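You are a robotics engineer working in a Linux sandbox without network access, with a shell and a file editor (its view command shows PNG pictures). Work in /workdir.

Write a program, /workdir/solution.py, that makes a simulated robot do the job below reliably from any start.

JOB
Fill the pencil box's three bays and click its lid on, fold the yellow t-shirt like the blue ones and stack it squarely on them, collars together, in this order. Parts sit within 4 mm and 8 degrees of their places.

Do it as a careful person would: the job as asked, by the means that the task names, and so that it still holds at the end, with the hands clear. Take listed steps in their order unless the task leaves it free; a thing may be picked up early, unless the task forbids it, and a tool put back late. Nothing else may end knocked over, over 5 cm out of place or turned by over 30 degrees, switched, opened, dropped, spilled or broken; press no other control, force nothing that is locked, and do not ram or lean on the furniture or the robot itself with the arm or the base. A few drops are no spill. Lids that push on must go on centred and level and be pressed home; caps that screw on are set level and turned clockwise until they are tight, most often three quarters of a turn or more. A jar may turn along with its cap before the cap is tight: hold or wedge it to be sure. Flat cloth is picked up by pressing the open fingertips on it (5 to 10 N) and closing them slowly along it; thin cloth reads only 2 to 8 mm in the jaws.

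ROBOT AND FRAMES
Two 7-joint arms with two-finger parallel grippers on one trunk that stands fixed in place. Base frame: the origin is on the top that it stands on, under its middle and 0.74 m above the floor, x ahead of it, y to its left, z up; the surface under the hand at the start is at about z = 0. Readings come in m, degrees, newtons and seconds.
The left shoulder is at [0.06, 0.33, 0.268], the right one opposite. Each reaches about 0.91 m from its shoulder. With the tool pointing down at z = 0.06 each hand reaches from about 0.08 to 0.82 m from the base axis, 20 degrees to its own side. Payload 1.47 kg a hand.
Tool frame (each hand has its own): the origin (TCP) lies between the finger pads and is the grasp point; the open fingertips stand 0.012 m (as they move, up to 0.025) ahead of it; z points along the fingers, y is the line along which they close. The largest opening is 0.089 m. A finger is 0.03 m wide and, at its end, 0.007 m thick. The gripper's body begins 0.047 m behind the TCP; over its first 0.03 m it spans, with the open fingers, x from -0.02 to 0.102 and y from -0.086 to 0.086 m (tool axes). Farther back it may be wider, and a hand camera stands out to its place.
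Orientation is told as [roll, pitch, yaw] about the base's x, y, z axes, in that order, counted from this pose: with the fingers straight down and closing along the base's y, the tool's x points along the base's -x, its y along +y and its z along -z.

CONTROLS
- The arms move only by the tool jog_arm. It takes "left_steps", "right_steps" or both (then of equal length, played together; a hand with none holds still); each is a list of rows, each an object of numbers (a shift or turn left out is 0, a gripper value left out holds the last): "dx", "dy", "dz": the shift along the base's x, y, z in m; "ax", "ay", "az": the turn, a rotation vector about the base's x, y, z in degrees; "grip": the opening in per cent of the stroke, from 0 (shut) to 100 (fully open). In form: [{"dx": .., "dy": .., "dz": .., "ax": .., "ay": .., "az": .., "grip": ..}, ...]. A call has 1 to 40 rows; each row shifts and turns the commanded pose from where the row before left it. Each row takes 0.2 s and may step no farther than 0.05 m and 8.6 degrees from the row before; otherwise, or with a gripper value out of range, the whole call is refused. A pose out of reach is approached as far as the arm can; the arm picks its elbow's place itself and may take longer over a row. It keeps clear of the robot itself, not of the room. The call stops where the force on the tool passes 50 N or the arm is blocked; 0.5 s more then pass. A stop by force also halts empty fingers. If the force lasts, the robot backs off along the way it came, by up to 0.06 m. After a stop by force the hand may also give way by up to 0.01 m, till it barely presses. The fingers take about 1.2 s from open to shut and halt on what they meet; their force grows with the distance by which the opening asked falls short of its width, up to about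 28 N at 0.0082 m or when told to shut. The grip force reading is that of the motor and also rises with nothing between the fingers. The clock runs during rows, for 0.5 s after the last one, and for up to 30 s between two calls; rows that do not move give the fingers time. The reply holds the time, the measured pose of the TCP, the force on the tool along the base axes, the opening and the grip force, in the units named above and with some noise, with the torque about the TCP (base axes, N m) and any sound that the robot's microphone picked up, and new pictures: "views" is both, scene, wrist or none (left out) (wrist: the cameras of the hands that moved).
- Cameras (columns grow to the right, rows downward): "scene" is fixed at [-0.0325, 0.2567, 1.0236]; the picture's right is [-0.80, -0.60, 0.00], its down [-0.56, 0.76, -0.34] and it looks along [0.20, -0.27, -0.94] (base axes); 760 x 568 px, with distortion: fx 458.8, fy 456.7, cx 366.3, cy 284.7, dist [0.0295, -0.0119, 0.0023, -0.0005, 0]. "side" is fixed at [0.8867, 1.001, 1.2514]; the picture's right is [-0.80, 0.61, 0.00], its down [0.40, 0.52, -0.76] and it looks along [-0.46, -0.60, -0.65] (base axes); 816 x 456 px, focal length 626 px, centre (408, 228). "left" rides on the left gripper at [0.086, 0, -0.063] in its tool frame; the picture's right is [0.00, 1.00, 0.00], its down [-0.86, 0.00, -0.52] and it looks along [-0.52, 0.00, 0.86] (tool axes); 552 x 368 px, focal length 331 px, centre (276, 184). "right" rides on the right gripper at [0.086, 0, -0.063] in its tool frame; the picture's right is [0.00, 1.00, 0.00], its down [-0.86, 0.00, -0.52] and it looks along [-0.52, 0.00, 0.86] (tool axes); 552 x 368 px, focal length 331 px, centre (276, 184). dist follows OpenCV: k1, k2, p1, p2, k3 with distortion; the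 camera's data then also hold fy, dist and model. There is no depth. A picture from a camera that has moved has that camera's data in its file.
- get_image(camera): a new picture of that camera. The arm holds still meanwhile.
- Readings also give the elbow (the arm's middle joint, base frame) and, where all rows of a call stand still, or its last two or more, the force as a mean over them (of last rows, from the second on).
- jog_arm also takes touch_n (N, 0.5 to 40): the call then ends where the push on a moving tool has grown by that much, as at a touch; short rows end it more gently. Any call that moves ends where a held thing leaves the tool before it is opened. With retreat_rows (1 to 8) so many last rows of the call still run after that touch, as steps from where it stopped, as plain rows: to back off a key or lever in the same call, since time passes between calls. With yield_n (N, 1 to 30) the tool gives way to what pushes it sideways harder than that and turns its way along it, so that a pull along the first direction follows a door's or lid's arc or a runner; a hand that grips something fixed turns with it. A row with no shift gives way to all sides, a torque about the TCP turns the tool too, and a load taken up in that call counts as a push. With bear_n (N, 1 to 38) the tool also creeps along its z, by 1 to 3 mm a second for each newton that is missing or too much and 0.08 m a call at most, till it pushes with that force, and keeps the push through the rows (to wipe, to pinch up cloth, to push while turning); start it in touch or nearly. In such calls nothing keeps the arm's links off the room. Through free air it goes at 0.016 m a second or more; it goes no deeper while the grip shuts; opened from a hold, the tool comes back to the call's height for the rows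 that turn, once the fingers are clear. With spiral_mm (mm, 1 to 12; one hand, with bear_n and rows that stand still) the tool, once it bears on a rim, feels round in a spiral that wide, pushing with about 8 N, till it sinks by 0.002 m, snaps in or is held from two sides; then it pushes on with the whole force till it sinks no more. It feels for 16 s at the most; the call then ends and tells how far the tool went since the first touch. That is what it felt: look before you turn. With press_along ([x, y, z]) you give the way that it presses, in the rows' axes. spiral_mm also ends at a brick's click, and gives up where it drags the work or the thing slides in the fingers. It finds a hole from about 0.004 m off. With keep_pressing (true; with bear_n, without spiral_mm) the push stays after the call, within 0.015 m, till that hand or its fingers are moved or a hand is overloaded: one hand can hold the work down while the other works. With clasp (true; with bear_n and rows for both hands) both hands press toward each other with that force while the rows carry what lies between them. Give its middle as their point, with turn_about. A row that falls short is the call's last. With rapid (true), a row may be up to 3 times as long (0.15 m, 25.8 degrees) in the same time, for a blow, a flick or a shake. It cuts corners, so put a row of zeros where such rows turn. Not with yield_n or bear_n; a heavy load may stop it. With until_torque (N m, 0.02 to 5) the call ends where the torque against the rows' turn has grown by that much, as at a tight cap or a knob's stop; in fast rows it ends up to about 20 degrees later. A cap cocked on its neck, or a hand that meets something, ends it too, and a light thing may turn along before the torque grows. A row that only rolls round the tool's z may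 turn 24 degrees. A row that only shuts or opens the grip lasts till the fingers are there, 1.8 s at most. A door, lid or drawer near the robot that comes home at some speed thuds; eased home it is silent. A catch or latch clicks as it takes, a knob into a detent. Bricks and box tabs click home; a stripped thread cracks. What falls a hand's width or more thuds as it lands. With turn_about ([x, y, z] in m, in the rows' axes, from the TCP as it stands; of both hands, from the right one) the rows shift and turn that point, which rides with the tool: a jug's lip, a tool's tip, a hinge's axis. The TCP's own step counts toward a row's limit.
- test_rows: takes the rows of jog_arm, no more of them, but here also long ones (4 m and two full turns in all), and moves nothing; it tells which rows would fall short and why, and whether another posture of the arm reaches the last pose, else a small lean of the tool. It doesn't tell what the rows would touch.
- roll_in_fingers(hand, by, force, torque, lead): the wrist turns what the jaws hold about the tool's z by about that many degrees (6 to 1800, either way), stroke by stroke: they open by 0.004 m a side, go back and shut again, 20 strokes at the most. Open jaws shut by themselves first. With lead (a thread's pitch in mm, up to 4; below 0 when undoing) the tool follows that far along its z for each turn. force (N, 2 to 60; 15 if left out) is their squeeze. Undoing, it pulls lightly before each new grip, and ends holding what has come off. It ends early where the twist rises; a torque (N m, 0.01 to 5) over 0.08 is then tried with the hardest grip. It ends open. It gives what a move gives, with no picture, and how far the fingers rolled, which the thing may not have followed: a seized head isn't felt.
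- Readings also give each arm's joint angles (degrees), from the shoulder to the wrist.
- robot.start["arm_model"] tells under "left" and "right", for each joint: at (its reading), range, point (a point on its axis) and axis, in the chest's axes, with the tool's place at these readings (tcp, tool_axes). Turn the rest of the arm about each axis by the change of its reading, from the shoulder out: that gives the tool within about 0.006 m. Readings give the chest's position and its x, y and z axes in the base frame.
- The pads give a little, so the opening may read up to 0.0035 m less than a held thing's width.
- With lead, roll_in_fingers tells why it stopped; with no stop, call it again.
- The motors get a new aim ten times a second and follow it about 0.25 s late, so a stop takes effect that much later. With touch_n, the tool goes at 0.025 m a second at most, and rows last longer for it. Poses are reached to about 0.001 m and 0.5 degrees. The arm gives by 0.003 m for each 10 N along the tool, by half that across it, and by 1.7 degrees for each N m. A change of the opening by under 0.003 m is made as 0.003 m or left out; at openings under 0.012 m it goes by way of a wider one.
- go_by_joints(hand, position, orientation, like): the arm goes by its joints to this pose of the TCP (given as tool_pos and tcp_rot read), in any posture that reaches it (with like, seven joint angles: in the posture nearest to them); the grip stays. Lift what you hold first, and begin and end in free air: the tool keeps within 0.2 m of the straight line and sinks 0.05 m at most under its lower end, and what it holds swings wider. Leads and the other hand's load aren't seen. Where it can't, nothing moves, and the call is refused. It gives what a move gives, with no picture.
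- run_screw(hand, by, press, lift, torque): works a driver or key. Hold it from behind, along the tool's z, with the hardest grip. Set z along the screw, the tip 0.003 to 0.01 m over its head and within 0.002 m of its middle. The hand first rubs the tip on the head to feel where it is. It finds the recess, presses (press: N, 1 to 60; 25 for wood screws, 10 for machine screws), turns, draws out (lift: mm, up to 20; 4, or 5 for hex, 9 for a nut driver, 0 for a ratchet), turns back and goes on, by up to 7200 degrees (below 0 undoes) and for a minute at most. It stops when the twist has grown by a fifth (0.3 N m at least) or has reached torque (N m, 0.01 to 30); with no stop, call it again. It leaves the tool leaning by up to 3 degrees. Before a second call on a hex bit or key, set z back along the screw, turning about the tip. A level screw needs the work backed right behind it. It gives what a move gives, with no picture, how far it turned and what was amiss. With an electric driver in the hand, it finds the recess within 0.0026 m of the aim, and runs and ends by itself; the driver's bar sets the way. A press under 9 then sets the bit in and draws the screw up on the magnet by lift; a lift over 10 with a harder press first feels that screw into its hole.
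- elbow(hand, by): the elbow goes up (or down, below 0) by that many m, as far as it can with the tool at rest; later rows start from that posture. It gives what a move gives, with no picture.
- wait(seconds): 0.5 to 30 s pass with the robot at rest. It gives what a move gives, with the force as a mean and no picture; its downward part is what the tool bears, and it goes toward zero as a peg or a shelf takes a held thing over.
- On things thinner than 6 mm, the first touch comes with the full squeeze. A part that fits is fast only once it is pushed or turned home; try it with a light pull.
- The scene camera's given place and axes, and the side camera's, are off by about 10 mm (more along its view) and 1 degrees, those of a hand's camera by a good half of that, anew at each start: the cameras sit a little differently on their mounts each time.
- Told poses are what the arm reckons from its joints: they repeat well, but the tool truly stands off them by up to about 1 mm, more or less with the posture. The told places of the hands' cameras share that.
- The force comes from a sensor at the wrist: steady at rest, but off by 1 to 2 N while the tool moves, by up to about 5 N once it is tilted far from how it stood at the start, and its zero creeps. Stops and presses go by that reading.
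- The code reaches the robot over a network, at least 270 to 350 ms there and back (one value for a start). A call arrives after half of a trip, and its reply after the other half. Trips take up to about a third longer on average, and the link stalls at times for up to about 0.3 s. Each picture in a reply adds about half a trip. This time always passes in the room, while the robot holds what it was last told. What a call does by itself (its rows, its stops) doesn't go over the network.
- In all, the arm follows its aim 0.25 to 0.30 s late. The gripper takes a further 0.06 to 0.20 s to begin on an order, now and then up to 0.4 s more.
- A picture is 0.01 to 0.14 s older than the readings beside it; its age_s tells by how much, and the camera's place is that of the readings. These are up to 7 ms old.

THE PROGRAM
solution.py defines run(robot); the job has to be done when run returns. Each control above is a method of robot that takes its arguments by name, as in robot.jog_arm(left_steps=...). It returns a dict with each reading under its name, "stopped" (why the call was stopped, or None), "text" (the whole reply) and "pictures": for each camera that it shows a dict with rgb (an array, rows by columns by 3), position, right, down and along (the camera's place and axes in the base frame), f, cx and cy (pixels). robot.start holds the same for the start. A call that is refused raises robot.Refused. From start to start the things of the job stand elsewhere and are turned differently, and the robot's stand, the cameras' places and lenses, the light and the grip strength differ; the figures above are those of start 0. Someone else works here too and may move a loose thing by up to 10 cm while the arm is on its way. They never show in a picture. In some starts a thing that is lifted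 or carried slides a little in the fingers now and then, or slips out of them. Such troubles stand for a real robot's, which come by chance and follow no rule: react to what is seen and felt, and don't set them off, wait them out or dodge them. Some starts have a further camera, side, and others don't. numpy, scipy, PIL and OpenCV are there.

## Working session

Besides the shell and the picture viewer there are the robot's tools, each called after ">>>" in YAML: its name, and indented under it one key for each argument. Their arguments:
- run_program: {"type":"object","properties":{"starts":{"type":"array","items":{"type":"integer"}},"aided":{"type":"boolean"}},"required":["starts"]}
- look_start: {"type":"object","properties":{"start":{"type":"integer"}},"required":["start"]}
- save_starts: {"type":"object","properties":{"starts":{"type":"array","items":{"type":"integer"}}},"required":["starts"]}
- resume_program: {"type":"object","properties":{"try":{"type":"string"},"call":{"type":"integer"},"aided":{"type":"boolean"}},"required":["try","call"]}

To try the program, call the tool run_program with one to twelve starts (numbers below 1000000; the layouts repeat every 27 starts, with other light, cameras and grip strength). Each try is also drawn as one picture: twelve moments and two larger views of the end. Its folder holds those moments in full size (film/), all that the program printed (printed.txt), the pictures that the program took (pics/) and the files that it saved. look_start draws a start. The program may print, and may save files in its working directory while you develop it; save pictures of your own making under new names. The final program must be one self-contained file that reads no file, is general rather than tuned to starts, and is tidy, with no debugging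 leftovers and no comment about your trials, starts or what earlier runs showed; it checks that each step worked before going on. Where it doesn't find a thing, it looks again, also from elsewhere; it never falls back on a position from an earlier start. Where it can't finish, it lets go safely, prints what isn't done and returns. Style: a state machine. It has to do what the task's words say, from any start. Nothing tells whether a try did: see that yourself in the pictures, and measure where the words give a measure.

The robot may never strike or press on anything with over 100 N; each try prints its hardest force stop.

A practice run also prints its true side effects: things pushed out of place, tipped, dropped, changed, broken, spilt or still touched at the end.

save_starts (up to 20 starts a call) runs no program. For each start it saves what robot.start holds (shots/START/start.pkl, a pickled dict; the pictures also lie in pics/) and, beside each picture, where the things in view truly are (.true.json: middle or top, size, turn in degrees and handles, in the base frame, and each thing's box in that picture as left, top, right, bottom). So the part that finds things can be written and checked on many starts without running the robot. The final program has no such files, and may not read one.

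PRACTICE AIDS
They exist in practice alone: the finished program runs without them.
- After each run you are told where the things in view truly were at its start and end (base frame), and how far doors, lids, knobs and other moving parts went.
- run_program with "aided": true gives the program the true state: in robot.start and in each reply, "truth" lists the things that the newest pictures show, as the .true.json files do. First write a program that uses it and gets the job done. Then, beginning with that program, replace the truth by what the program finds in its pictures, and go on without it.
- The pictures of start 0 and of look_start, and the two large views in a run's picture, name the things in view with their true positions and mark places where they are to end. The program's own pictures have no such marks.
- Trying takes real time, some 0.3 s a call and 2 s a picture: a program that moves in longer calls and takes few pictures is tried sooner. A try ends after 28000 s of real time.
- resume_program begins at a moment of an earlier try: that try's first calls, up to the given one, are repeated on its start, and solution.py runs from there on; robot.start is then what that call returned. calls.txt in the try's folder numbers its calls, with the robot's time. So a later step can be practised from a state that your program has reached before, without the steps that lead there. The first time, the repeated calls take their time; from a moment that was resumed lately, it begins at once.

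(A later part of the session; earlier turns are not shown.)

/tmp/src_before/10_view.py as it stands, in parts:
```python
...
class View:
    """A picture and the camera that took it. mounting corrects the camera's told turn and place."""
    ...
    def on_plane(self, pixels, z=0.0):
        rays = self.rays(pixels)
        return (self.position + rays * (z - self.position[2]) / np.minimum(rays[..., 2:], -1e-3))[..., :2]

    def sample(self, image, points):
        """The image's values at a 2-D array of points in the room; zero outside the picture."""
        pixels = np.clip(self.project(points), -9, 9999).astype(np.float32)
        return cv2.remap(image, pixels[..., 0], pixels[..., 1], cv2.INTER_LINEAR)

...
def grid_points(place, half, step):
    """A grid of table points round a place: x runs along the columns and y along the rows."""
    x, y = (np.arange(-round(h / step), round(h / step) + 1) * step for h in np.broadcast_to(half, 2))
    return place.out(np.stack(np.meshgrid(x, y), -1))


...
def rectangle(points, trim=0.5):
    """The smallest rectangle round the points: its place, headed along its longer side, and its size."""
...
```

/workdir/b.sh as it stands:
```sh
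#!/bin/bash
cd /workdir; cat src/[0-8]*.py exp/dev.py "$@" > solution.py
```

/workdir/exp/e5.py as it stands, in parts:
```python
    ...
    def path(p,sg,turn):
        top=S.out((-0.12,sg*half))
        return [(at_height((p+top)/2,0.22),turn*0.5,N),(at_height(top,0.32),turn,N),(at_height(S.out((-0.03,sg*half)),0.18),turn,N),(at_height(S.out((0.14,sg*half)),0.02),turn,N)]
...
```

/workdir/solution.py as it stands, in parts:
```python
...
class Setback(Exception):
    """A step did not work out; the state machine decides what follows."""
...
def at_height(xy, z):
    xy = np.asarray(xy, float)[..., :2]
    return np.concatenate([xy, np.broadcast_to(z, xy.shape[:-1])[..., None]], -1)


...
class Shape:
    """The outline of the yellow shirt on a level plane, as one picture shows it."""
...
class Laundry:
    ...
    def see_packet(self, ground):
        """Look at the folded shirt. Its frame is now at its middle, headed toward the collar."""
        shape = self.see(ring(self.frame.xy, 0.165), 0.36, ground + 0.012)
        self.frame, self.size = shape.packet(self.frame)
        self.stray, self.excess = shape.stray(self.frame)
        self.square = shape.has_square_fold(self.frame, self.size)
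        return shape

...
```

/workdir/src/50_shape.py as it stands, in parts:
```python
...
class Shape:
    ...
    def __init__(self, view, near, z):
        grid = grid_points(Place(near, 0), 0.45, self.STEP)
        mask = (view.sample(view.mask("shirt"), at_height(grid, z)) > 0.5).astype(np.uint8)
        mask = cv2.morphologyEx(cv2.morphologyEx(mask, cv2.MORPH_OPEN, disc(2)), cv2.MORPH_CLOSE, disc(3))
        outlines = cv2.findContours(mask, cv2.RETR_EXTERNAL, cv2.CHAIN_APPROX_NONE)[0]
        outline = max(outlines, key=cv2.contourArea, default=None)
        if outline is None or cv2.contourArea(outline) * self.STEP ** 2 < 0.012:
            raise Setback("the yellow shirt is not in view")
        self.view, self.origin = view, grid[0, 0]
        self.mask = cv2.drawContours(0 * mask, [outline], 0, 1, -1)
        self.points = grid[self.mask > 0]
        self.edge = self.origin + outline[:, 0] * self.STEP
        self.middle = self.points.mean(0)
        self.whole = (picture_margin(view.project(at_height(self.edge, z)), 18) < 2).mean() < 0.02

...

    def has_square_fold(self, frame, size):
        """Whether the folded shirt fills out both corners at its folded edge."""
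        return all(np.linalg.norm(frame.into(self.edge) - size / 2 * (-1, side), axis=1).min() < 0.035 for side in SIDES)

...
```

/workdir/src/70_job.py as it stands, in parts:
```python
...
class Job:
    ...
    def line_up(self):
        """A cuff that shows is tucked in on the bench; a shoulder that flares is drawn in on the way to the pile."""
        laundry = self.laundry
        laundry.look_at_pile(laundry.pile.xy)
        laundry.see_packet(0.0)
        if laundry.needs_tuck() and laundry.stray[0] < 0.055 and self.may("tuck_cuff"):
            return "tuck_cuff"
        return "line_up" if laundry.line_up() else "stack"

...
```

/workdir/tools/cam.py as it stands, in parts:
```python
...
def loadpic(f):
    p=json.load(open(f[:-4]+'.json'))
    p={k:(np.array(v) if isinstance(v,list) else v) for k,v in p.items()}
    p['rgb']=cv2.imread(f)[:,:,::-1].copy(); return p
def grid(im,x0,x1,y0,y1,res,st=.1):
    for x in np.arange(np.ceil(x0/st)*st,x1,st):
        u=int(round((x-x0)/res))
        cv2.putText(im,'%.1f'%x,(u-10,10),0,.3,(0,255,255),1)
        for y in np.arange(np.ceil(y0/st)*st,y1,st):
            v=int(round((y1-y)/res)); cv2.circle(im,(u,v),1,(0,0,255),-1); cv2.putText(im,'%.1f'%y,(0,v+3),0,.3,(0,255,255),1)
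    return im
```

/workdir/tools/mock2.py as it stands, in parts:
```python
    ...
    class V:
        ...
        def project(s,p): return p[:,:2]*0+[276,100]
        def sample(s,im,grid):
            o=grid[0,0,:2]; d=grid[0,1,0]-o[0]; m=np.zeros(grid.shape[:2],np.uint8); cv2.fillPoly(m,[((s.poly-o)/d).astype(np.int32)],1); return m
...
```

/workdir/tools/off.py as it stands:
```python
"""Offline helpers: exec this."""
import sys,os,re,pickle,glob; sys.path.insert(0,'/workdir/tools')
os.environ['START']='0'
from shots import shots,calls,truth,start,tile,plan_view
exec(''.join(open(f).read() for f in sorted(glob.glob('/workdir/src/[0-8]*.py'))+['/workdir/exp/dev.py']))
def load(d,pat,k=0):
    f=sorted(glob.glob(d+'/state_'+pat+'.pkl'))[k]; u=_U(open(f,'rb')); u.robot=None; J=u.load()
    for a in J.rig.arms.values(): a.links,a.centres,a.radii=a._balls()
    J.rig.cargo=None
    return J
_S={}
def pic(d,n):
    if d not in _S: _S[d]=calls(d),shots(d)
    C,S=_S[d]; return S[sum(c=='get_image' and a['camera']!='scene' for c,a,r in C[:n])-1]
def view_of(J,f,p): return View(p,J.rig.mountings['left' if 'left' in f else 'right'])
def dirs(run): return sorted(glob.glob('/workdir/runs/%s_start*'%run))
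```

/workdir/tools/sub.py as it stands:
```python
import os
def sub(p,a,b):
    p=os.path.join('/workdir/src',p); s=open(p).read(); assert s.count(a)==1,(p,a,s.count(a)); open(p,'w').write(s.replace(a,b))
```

View /workdir/view/c.png

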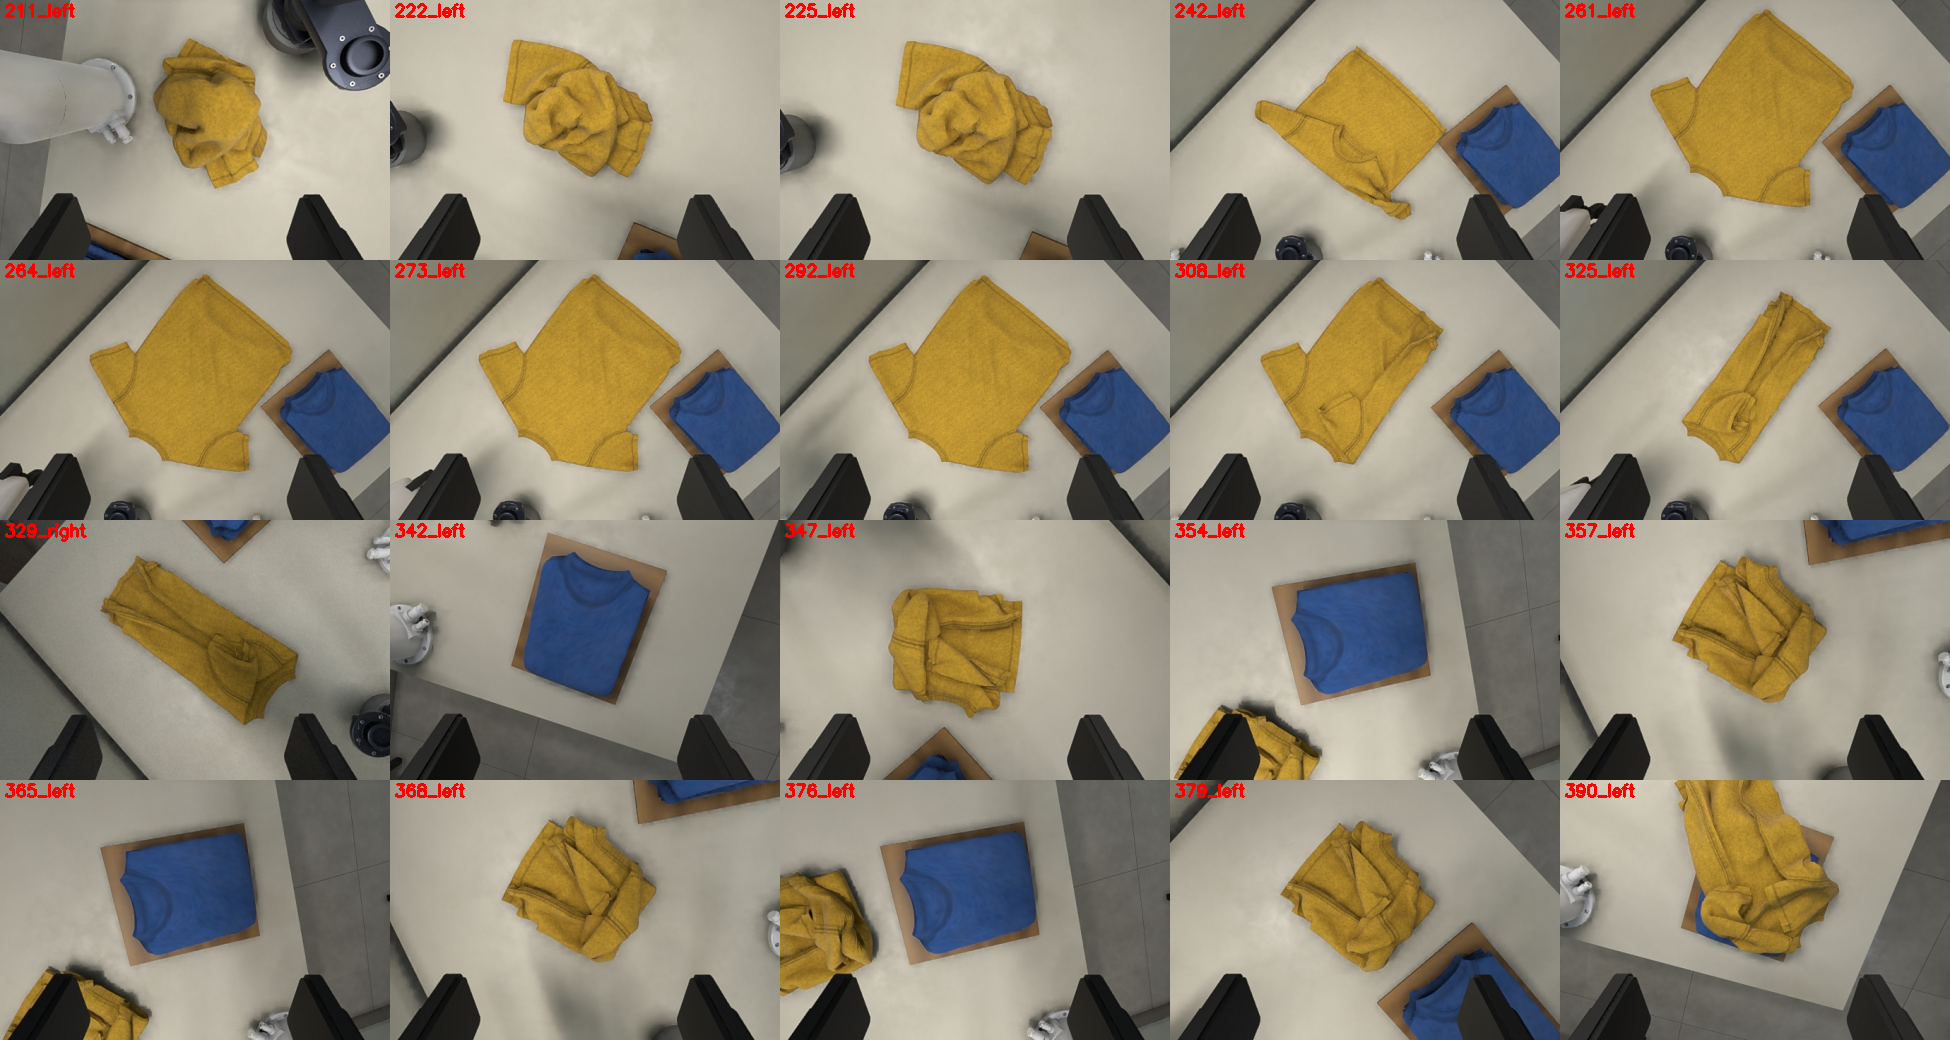

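```bash
cd /workdir; sed -n 1,60p src/10_view.py; ./b.sh; cat > /tmp/ro.py <<'EOF'
exec(open('/workdir/tools/off.py').read())
from cam import loadpic
log=lambda *a:None
import pickle
P=[]
for d in sum((dirs(r) for r in sys.argv[2:]),[]):
    F=sorted(glob.glob(d+'/pics/*_left.png')+glob.glob(d+'/pics/*_right.png'))
    near=View(loadpic(F[-1])).on_plane(np.array([[276,150.]]),0.05)[0]
    for f in F[::-1][:18]:
        v=View(loadpic(f)); c=v.on_plane(np.array([[276,165.]]),0.02)[0]
        if np.linalg.norm(c-near)<0.15: continue
        try: sh=Shape(v,c,0.012)
        except Setback: continue
        if np.linalg.norm(sh.middle-c)>0.1: continue
        pl,sz=rectangle(sh.points)
        if max(sz)>0.33: break
        P.append((d[-4:],f,c))
pickle.dump(P,open(sys.argv[1],'wb')); print(len(P))
EOF
(python3 /tmp/ro.py /tmp/p0.pkl 040 039 & python3 /tmp/ro.py /tmp/p1.pkl 038 032; wait)
cat > /tmp/ro2.py <<'EOF'
exec(open('/workdir/tools/off.py').read())
from cam import loadpic
import pickle
R={}
for s,f,c in pickle.load(open('/tmp/p0.pkl','rb'))+pickle.load(open('/tmp/p1.pkl','rb')):
    v=View(loadpic(f)); sh=Shape(v,c,0.012)
    g=np.log(v.sample(v.balanced,at_height(grid_points(rectangle(sh.points)[0],(0.045,0.045),0.001),0.012))[...,:2].mean(-1)+0.02)
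    m=ndimage.gaussian_gradient_magnitude(g,1.5)
    R.setdefault(s,[]).append('%.3f/%.3f/%.3f'%((m>0.03).mean(),(m>0.04).mean(),m.mean()))
for s in R: print(s,*R[s])
EOF
python3 /tmp/ro2.py; cat src/[0-8]*.py > solution.py
```

```text
# ---------------------------------------------------------------- pictures

# The hand camera in the tool frame: its place, and its right, down and along axes as columns.
CAMERA_PLACE = np.array([0.087, 0.0, -0.0634])
CAMERA_AXES = np.array([[0.0, -0.855, -0.5187], [1.0, 0.0, 0.0], [0.0, -0.5187, 0.855]])

# Colours after white balance: least hue, greatest hue, least saturation.
COLOURS = {"pink": (300, 350, 0.25), "wood": (17, 35.5, 0.18), "shirt": (35.5, 52, 0.36), "glue": (42, 64, 0.42),
           "green": (110, 166, 0.2), "teal": (166, 206, 0.24), "blue": (210, 234, 0.42)}


def picture_margin(pixels, leeway=0):
    """How far pixels of a hand camera lie inside the picture and, with some leeway, away from the open fingers."""
    across, row = np.abs(pixels[..., 0] - 276), pixels[..., 1]
    fingers = np.maximum(np.maximum(105 - across, 235 - row), across - 175 - (row - 235))
    return np.minimum(np.minimum(276 - across, 184 - np.abs(row - 184)), fingers + leeway)


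class View:
    """A picture and the camera that took it. mounting corrects the camera's told turn and place."""

    def __init__(self, picture, mounting=np.zeros(6)):
        self.picture, self.rgb = picture, picture["rgb"]
        told = np.array([picture["right"], picture["down"], picture["along"]], float).T
        self.axes = told @ turn3(mounting[:3])
        self.position = np.array(picture["position"]) + told @ mounting[3:]
        self.focal = np.array([picture["f"], picture.get("fy", picture["f"])])
        self.centre = np.array([picture["cx"], picture["cy"]]) - 0.5
        self.lens = np.array(picture.get("dist", np.zeros(5)), float)

    @cached_property
    def balanced(self):
        """The picture scaled so that the table is white."""
        colours = self.rgb[::4, ::4].reshape(-1, 3) + 1.0
        colours = colours[(colours.min(1) > 0.72 * colours.max(1)) & (colours.max(1) < 250)]
        colours = np.vstack([colours, [128, 128, 128]])
        white = np.median(colours[colours.sum(1) >= np.median(colours.sum(1))], 0)
        return (cv2.GaussianBlur(self.rgb.astype(np.float32), (0, 0), 0.7) / white).astype(np.float32)

    @cached_property
    def gray(self):
        return self.balanced.mean(2)

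    def mask(self, colour):
        hue, saturation, value = cv2.split(cv2.cvtColor(self.balanced, cv2.COLOR_RGB2HSV))
        low, high, least = COLOURS[colour]
        return ((hue > low) & (hue < high) & (saturation > least) & (saturation * value > 0.075)).astype(np.float32)

    def project(self, points):
        local = (np.asarray(points, float) - self.position) @ self.axes
        x, y = np.moveaxis(local[..., :2] / np.maximum(local[..., 2:], 1e-3), -1, 0)
        k1, k2, p1, p2, k3 = self.lens
        r2 = np.minimum(x * x + y * y, 1.5)
        gain = 1 + r2 * (k1 + r2 * (k2 + r2 * k3)) + np.clip(2 * (p1 * y + p2 * x), -0.1, 0.1)
        return np.stack([x * gain + p2 * r2, y * gain + p1 * r2], -1) * self.focal + self.centre

    def rays(self, pixels):
        flat = ((np.asarray(pixels, float) - self.centre) / self.focal).reshape(-1, 1, 2)
46
50
3024 0.000/0.000/0.008 0.000/0.000/0.009
3026 0.262/0.176/0.023 0.234/0.135/0.021 0.217/0.131/0.021 0.167/0.092/0.018
3027 0.001/0.000/0.008 0.000/0.000/0.008
3029 0.000/0.000/0.007 0.000/0.000/0.007
3030 0.000/0.000/0.007 0.000/0.000/0.007
3033 0.002/0.000/0.008 0.001/0.000/0.008
3035 0.000/0.000/0.008 0.008/0.000/0.009
3036 0.000/0.000/0.007 0.000/0.000/0.009
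3037 0.000/0.000/0.007 0.000/0.000/0.009
3038 0.000/0.000/0.007 0.000/0.000/0.007
3040 0.000/0.000/0.009 0.028/0.002/0.011
3050 0.000/0.000/0.006 0.000/0.000/0.006
3012 0.001/0.000/0.009 0.015/0.002/0.010
3013 0.000/0.000/0.006 0.000/0.000/0.006
3014 0.000/0.000/0.009 0.002/0.000/0.009
3015 0.000/0.000/0.007 0.000/0.000/0.007
3016 0.056/0.020/0.010 0.028/0.010/0.008
3017 0.001/0.000/0.008 0.000/0.000/0.008
3018 0.057/0.037/0.012 0.025/0.011/0.010
3019 0.002/0.000/0.009 0.000/0.000/0.007
3020 0.001/0.000/0.008 0.000/0.000/0.008
3021 0.004/0.000/0.009 0.000/0.000/0.008
3022 0.000/0.000/0.007 0.000/0.000/0.007
3023 0.000/0.000/0.007 0.000/0.000/0.008
3000 0.000/0.000/0.008 0.000/0.000/0.008
3001 0.005/0.000/0.008 0.000/0.000/0.008
3002 0.001/0.000/0.009 0.022/0.007/0.010
3003 0.000/0.000/0.008 0.000/0.000/0.008
3004 0.000/0.000/0.009 0.000/0.000/0.007
3005 0.000/0.000/0.008 0.000/0.000/0.007
3006 0.013/0.005/0.009 0.011/0.001/0.009
3007 0.000/0.000/0.007 0.000/0.000/0.007
3008 0.122/0.062/0.015 0.086/0.046/0.015
3009 0.000/0.000/0.007 0.000/0.000/0.007
3010 0.000/0.000/0.008 0.000/0.000/0.008
3011 0.000/0.000/0.007 0.000/0.000/0.008
1080 0.000/0.000/0.007 0.005/0.002/0.008
1083 0.000/0.000/0.008 0.000/0.000/0.009
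1086 0.016/0.006/0.009 0.000/0.000/0.008
1087 0.000/0.000/0.007 0.000/0.000/0.007
1092 0.001/0.000/0.007 0.000/0.000/0.008
1093 0.000/0.000/0.009 0.000/0.000/0.009
1097 0.000/0.000/0.007 0.000/0.000/0.008
1098 0.000/0.000/0.006 0.000/0.000/0.007
1102 0.000/0.000/0.010 0.000/0.000/0.009
1103 0.000/0.000/0.008 0.000/0.000/0.009
1106 0.000/0.000/0.007 0.000/0.000/0.007
```

```bash
cd /workdir; cat > /tmp/ed.py <<'EOF'
import sys; sys.path.insert(0,'/workdir/tools')
from sub import sub
sub('50_shape.py','self.view, self.origin = view, grid[0, 0]','self.view, self.origin, self.z = view, grid[0, 0], z')
sub('50_shape.py','''    def has_square_fold(self''','''    def is_smooth(self, frame):
        """Whether the middle of the folded shirt's top shows few edges and creases."""
        top = self.view.sample(self.view.balanced, at_height(grid_points(frame, 0.045, 0.001), self.z))
        return (ndimage.gaussian_gradient_magnitude(np.log(top[..., :2].mean(-1) + 0.02), 1.5) > 0.04).mean() < 0.11

    def has_square_fold(self''')
sub('70_job.py','''        """A cuff that shows is tucked in on the bench; a shoulder that flares is drawn in on the way to the pile."""''',
'''        """Check the fold. A cuff that shows is tucked in on the bench; a shoulder that flares is drawn in on the way."""''')
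sub('70_job.py','''        laundry.see_packet(0.0)
''','''        shape = laundry.see_packet(0.0)
        if not self.visits["stack"] and not shape.is_smooth(laundry.frame):
            raise Setback("the yellow t-shirt is not folded smoothly")
''')
EOF
cd src && python3 /tmp/ed.py; cd ..; cat src/[0-8]*.py > solution.py; diff runs/040_start3024/solution.py solution.py
cat > /tmp/rp.py <<'EOF'
import sys,pickle,types
sys.path.insert(0,'/workdir/tools')
from cam import loadpic
G={'__name__':'sol'}; exec(open('/workdir/solution.py').read(),G); np=G['np']
ok=0; bad=[]
for s,f,c in pickle.load(open('/tmp/p0.pkl','rb'))+pickle.load(open('/tmp/p1.pkl','rb')):
    v=G['View'](loadpic(f)); G['look']=lambda *a,**k:v
    job=G['Job'].__new__(G['Job']); job.visits=G['Counter'](); L=job.laundry=G['Laundry'](None,c)
    L.frame=L.pile=G['rectangle'](G['Shape'](v,c,0.012).points)[0]; L.look_at_pile=lambda n:None; L.line_up=lambda:False
    try: job.line_up(); ok+=1
    except G['Setback'] as e: bad.append((s,f.split('/')[-1],str(e)))
print('passed',ok,'stopped',bad)
EOF
sed -i "s/        def sample(s,im,grid):/        balanced=1\n        def sample(s,im,grid):\n            if im==1: return np.ones(grid.shape)/" tools/mock2.py
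( (python3 /tmp/rp.py; timeout 100 python3 tools/mock2.py 2) > /tmp/m0.txt 2>&1 & timeout 200 python3 tools/mock2.py 12 > /tmp/m1.txt 2>&1; wait); tail -n 8 /tmp/m0.txt /tmp/m1.txt | cut -c1-400
```

```text
1751c1751
<         self.view, self.origin = view, grid[0, 0]
---
>         self.view, self.origin, self.z = view, grid[0, 0], z
1843a1844,1848
>     def is_smooth(self, frame):
>         """Whether the middle of the folded shirt's top shows few edges and creases."""
>         top = self.view.sample(self.view.balanced, at_height(grid_points(frame, 0.045, 0.001), self.z))
>         return (ndimage.gaussian_gradient_magnitude(np.log(top[..., :2].mean(-1) + 0.02), 1.5) > 0.04).mean() < 0.11
> 
2321c2326
<         """A cuff that shows is tucked in on the bench; a shoulder that flares is drawn in on the way to the pile."""
---
>         """Check the fold. A cuff that shows is tucked in on the bench; a shoulder that flares is drawn in on the way."""
2324c2329,2331
<         laundry.see_packet(0.0)
---
>         shape = laundry.see_packet(0.0)
>         if not self.visits["stack"] and not shape.is_smooth(laundry.frame):
>             raise Setback("the yellow t-shirt is not folded smoothly")
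==> /tmp/m0.txt <==
passed 93 stopped [('3026', '379_left.png', 'the yellow t-shirt is not folded smoothly'), ('3026', '368_left.png', 'the yellow t-shirt is not folded smoothly'), ('3026', '357_left.png', 'the yellow t-shirt is not folded smoothly')]
===== 2
Done.
cpu 36.82752847671509

==> /tmp/m1.txt <==
===== 12
Done.
cpu 39.31750416755676
```

```bash
cd /workdir; python3 - <<'EOF'
import glob,cv2,numpy as np,os
d=sorted(glob.glob('/workdir/runs/040_*')); print(os.listdir(d[0]+'/film')); print(cv2.imread(d[0]+'/film.png').shape)
EOF
```

```text
['01_24s.png', '10_648s.png', '02_64s.png', '11_716s.png', '06_223s.png', '00_0s.png', '08_376s.png', '09_468s.png', '03_88s.png', '07_314s.png', '04_121s.png', '05_179s.png']
(1000, 1280, 3)
```

View /workdir/runs/040_start3050/film.png

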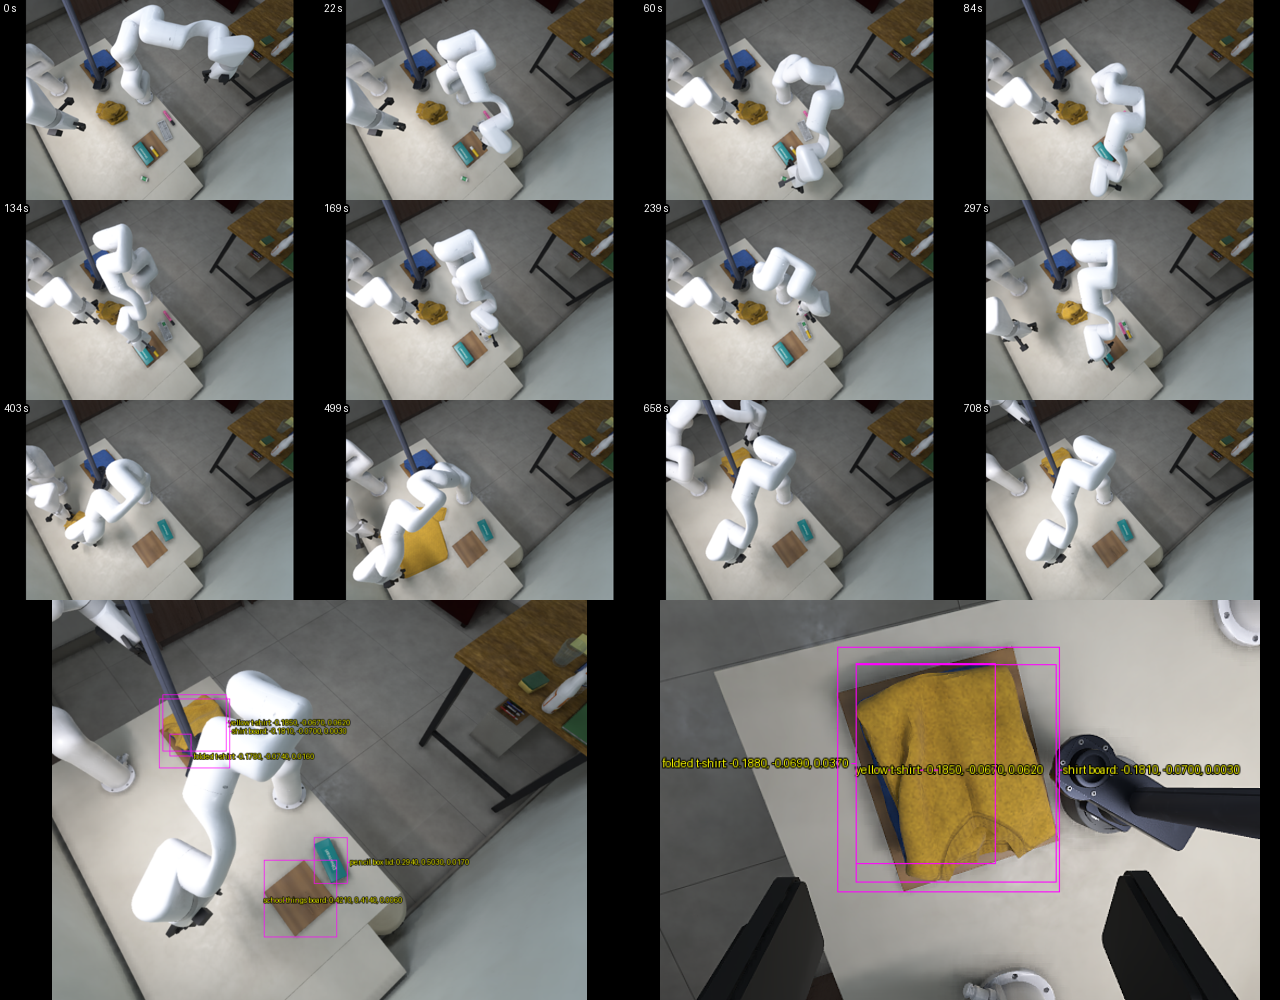

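```bash
cd /workdir; cat src/[0-8]*.py | cmp - solution.py && echo clean; cp -r src src_final; grep -c -i "truth\|pickle\|imwrite\|imread\| open(" solution.py; cd /tmp && python3 -c "
G={}; exec(open('/workdir/solution.py').read(),G); print(callable(G['run']))"
```

```text
clean
0
True
```

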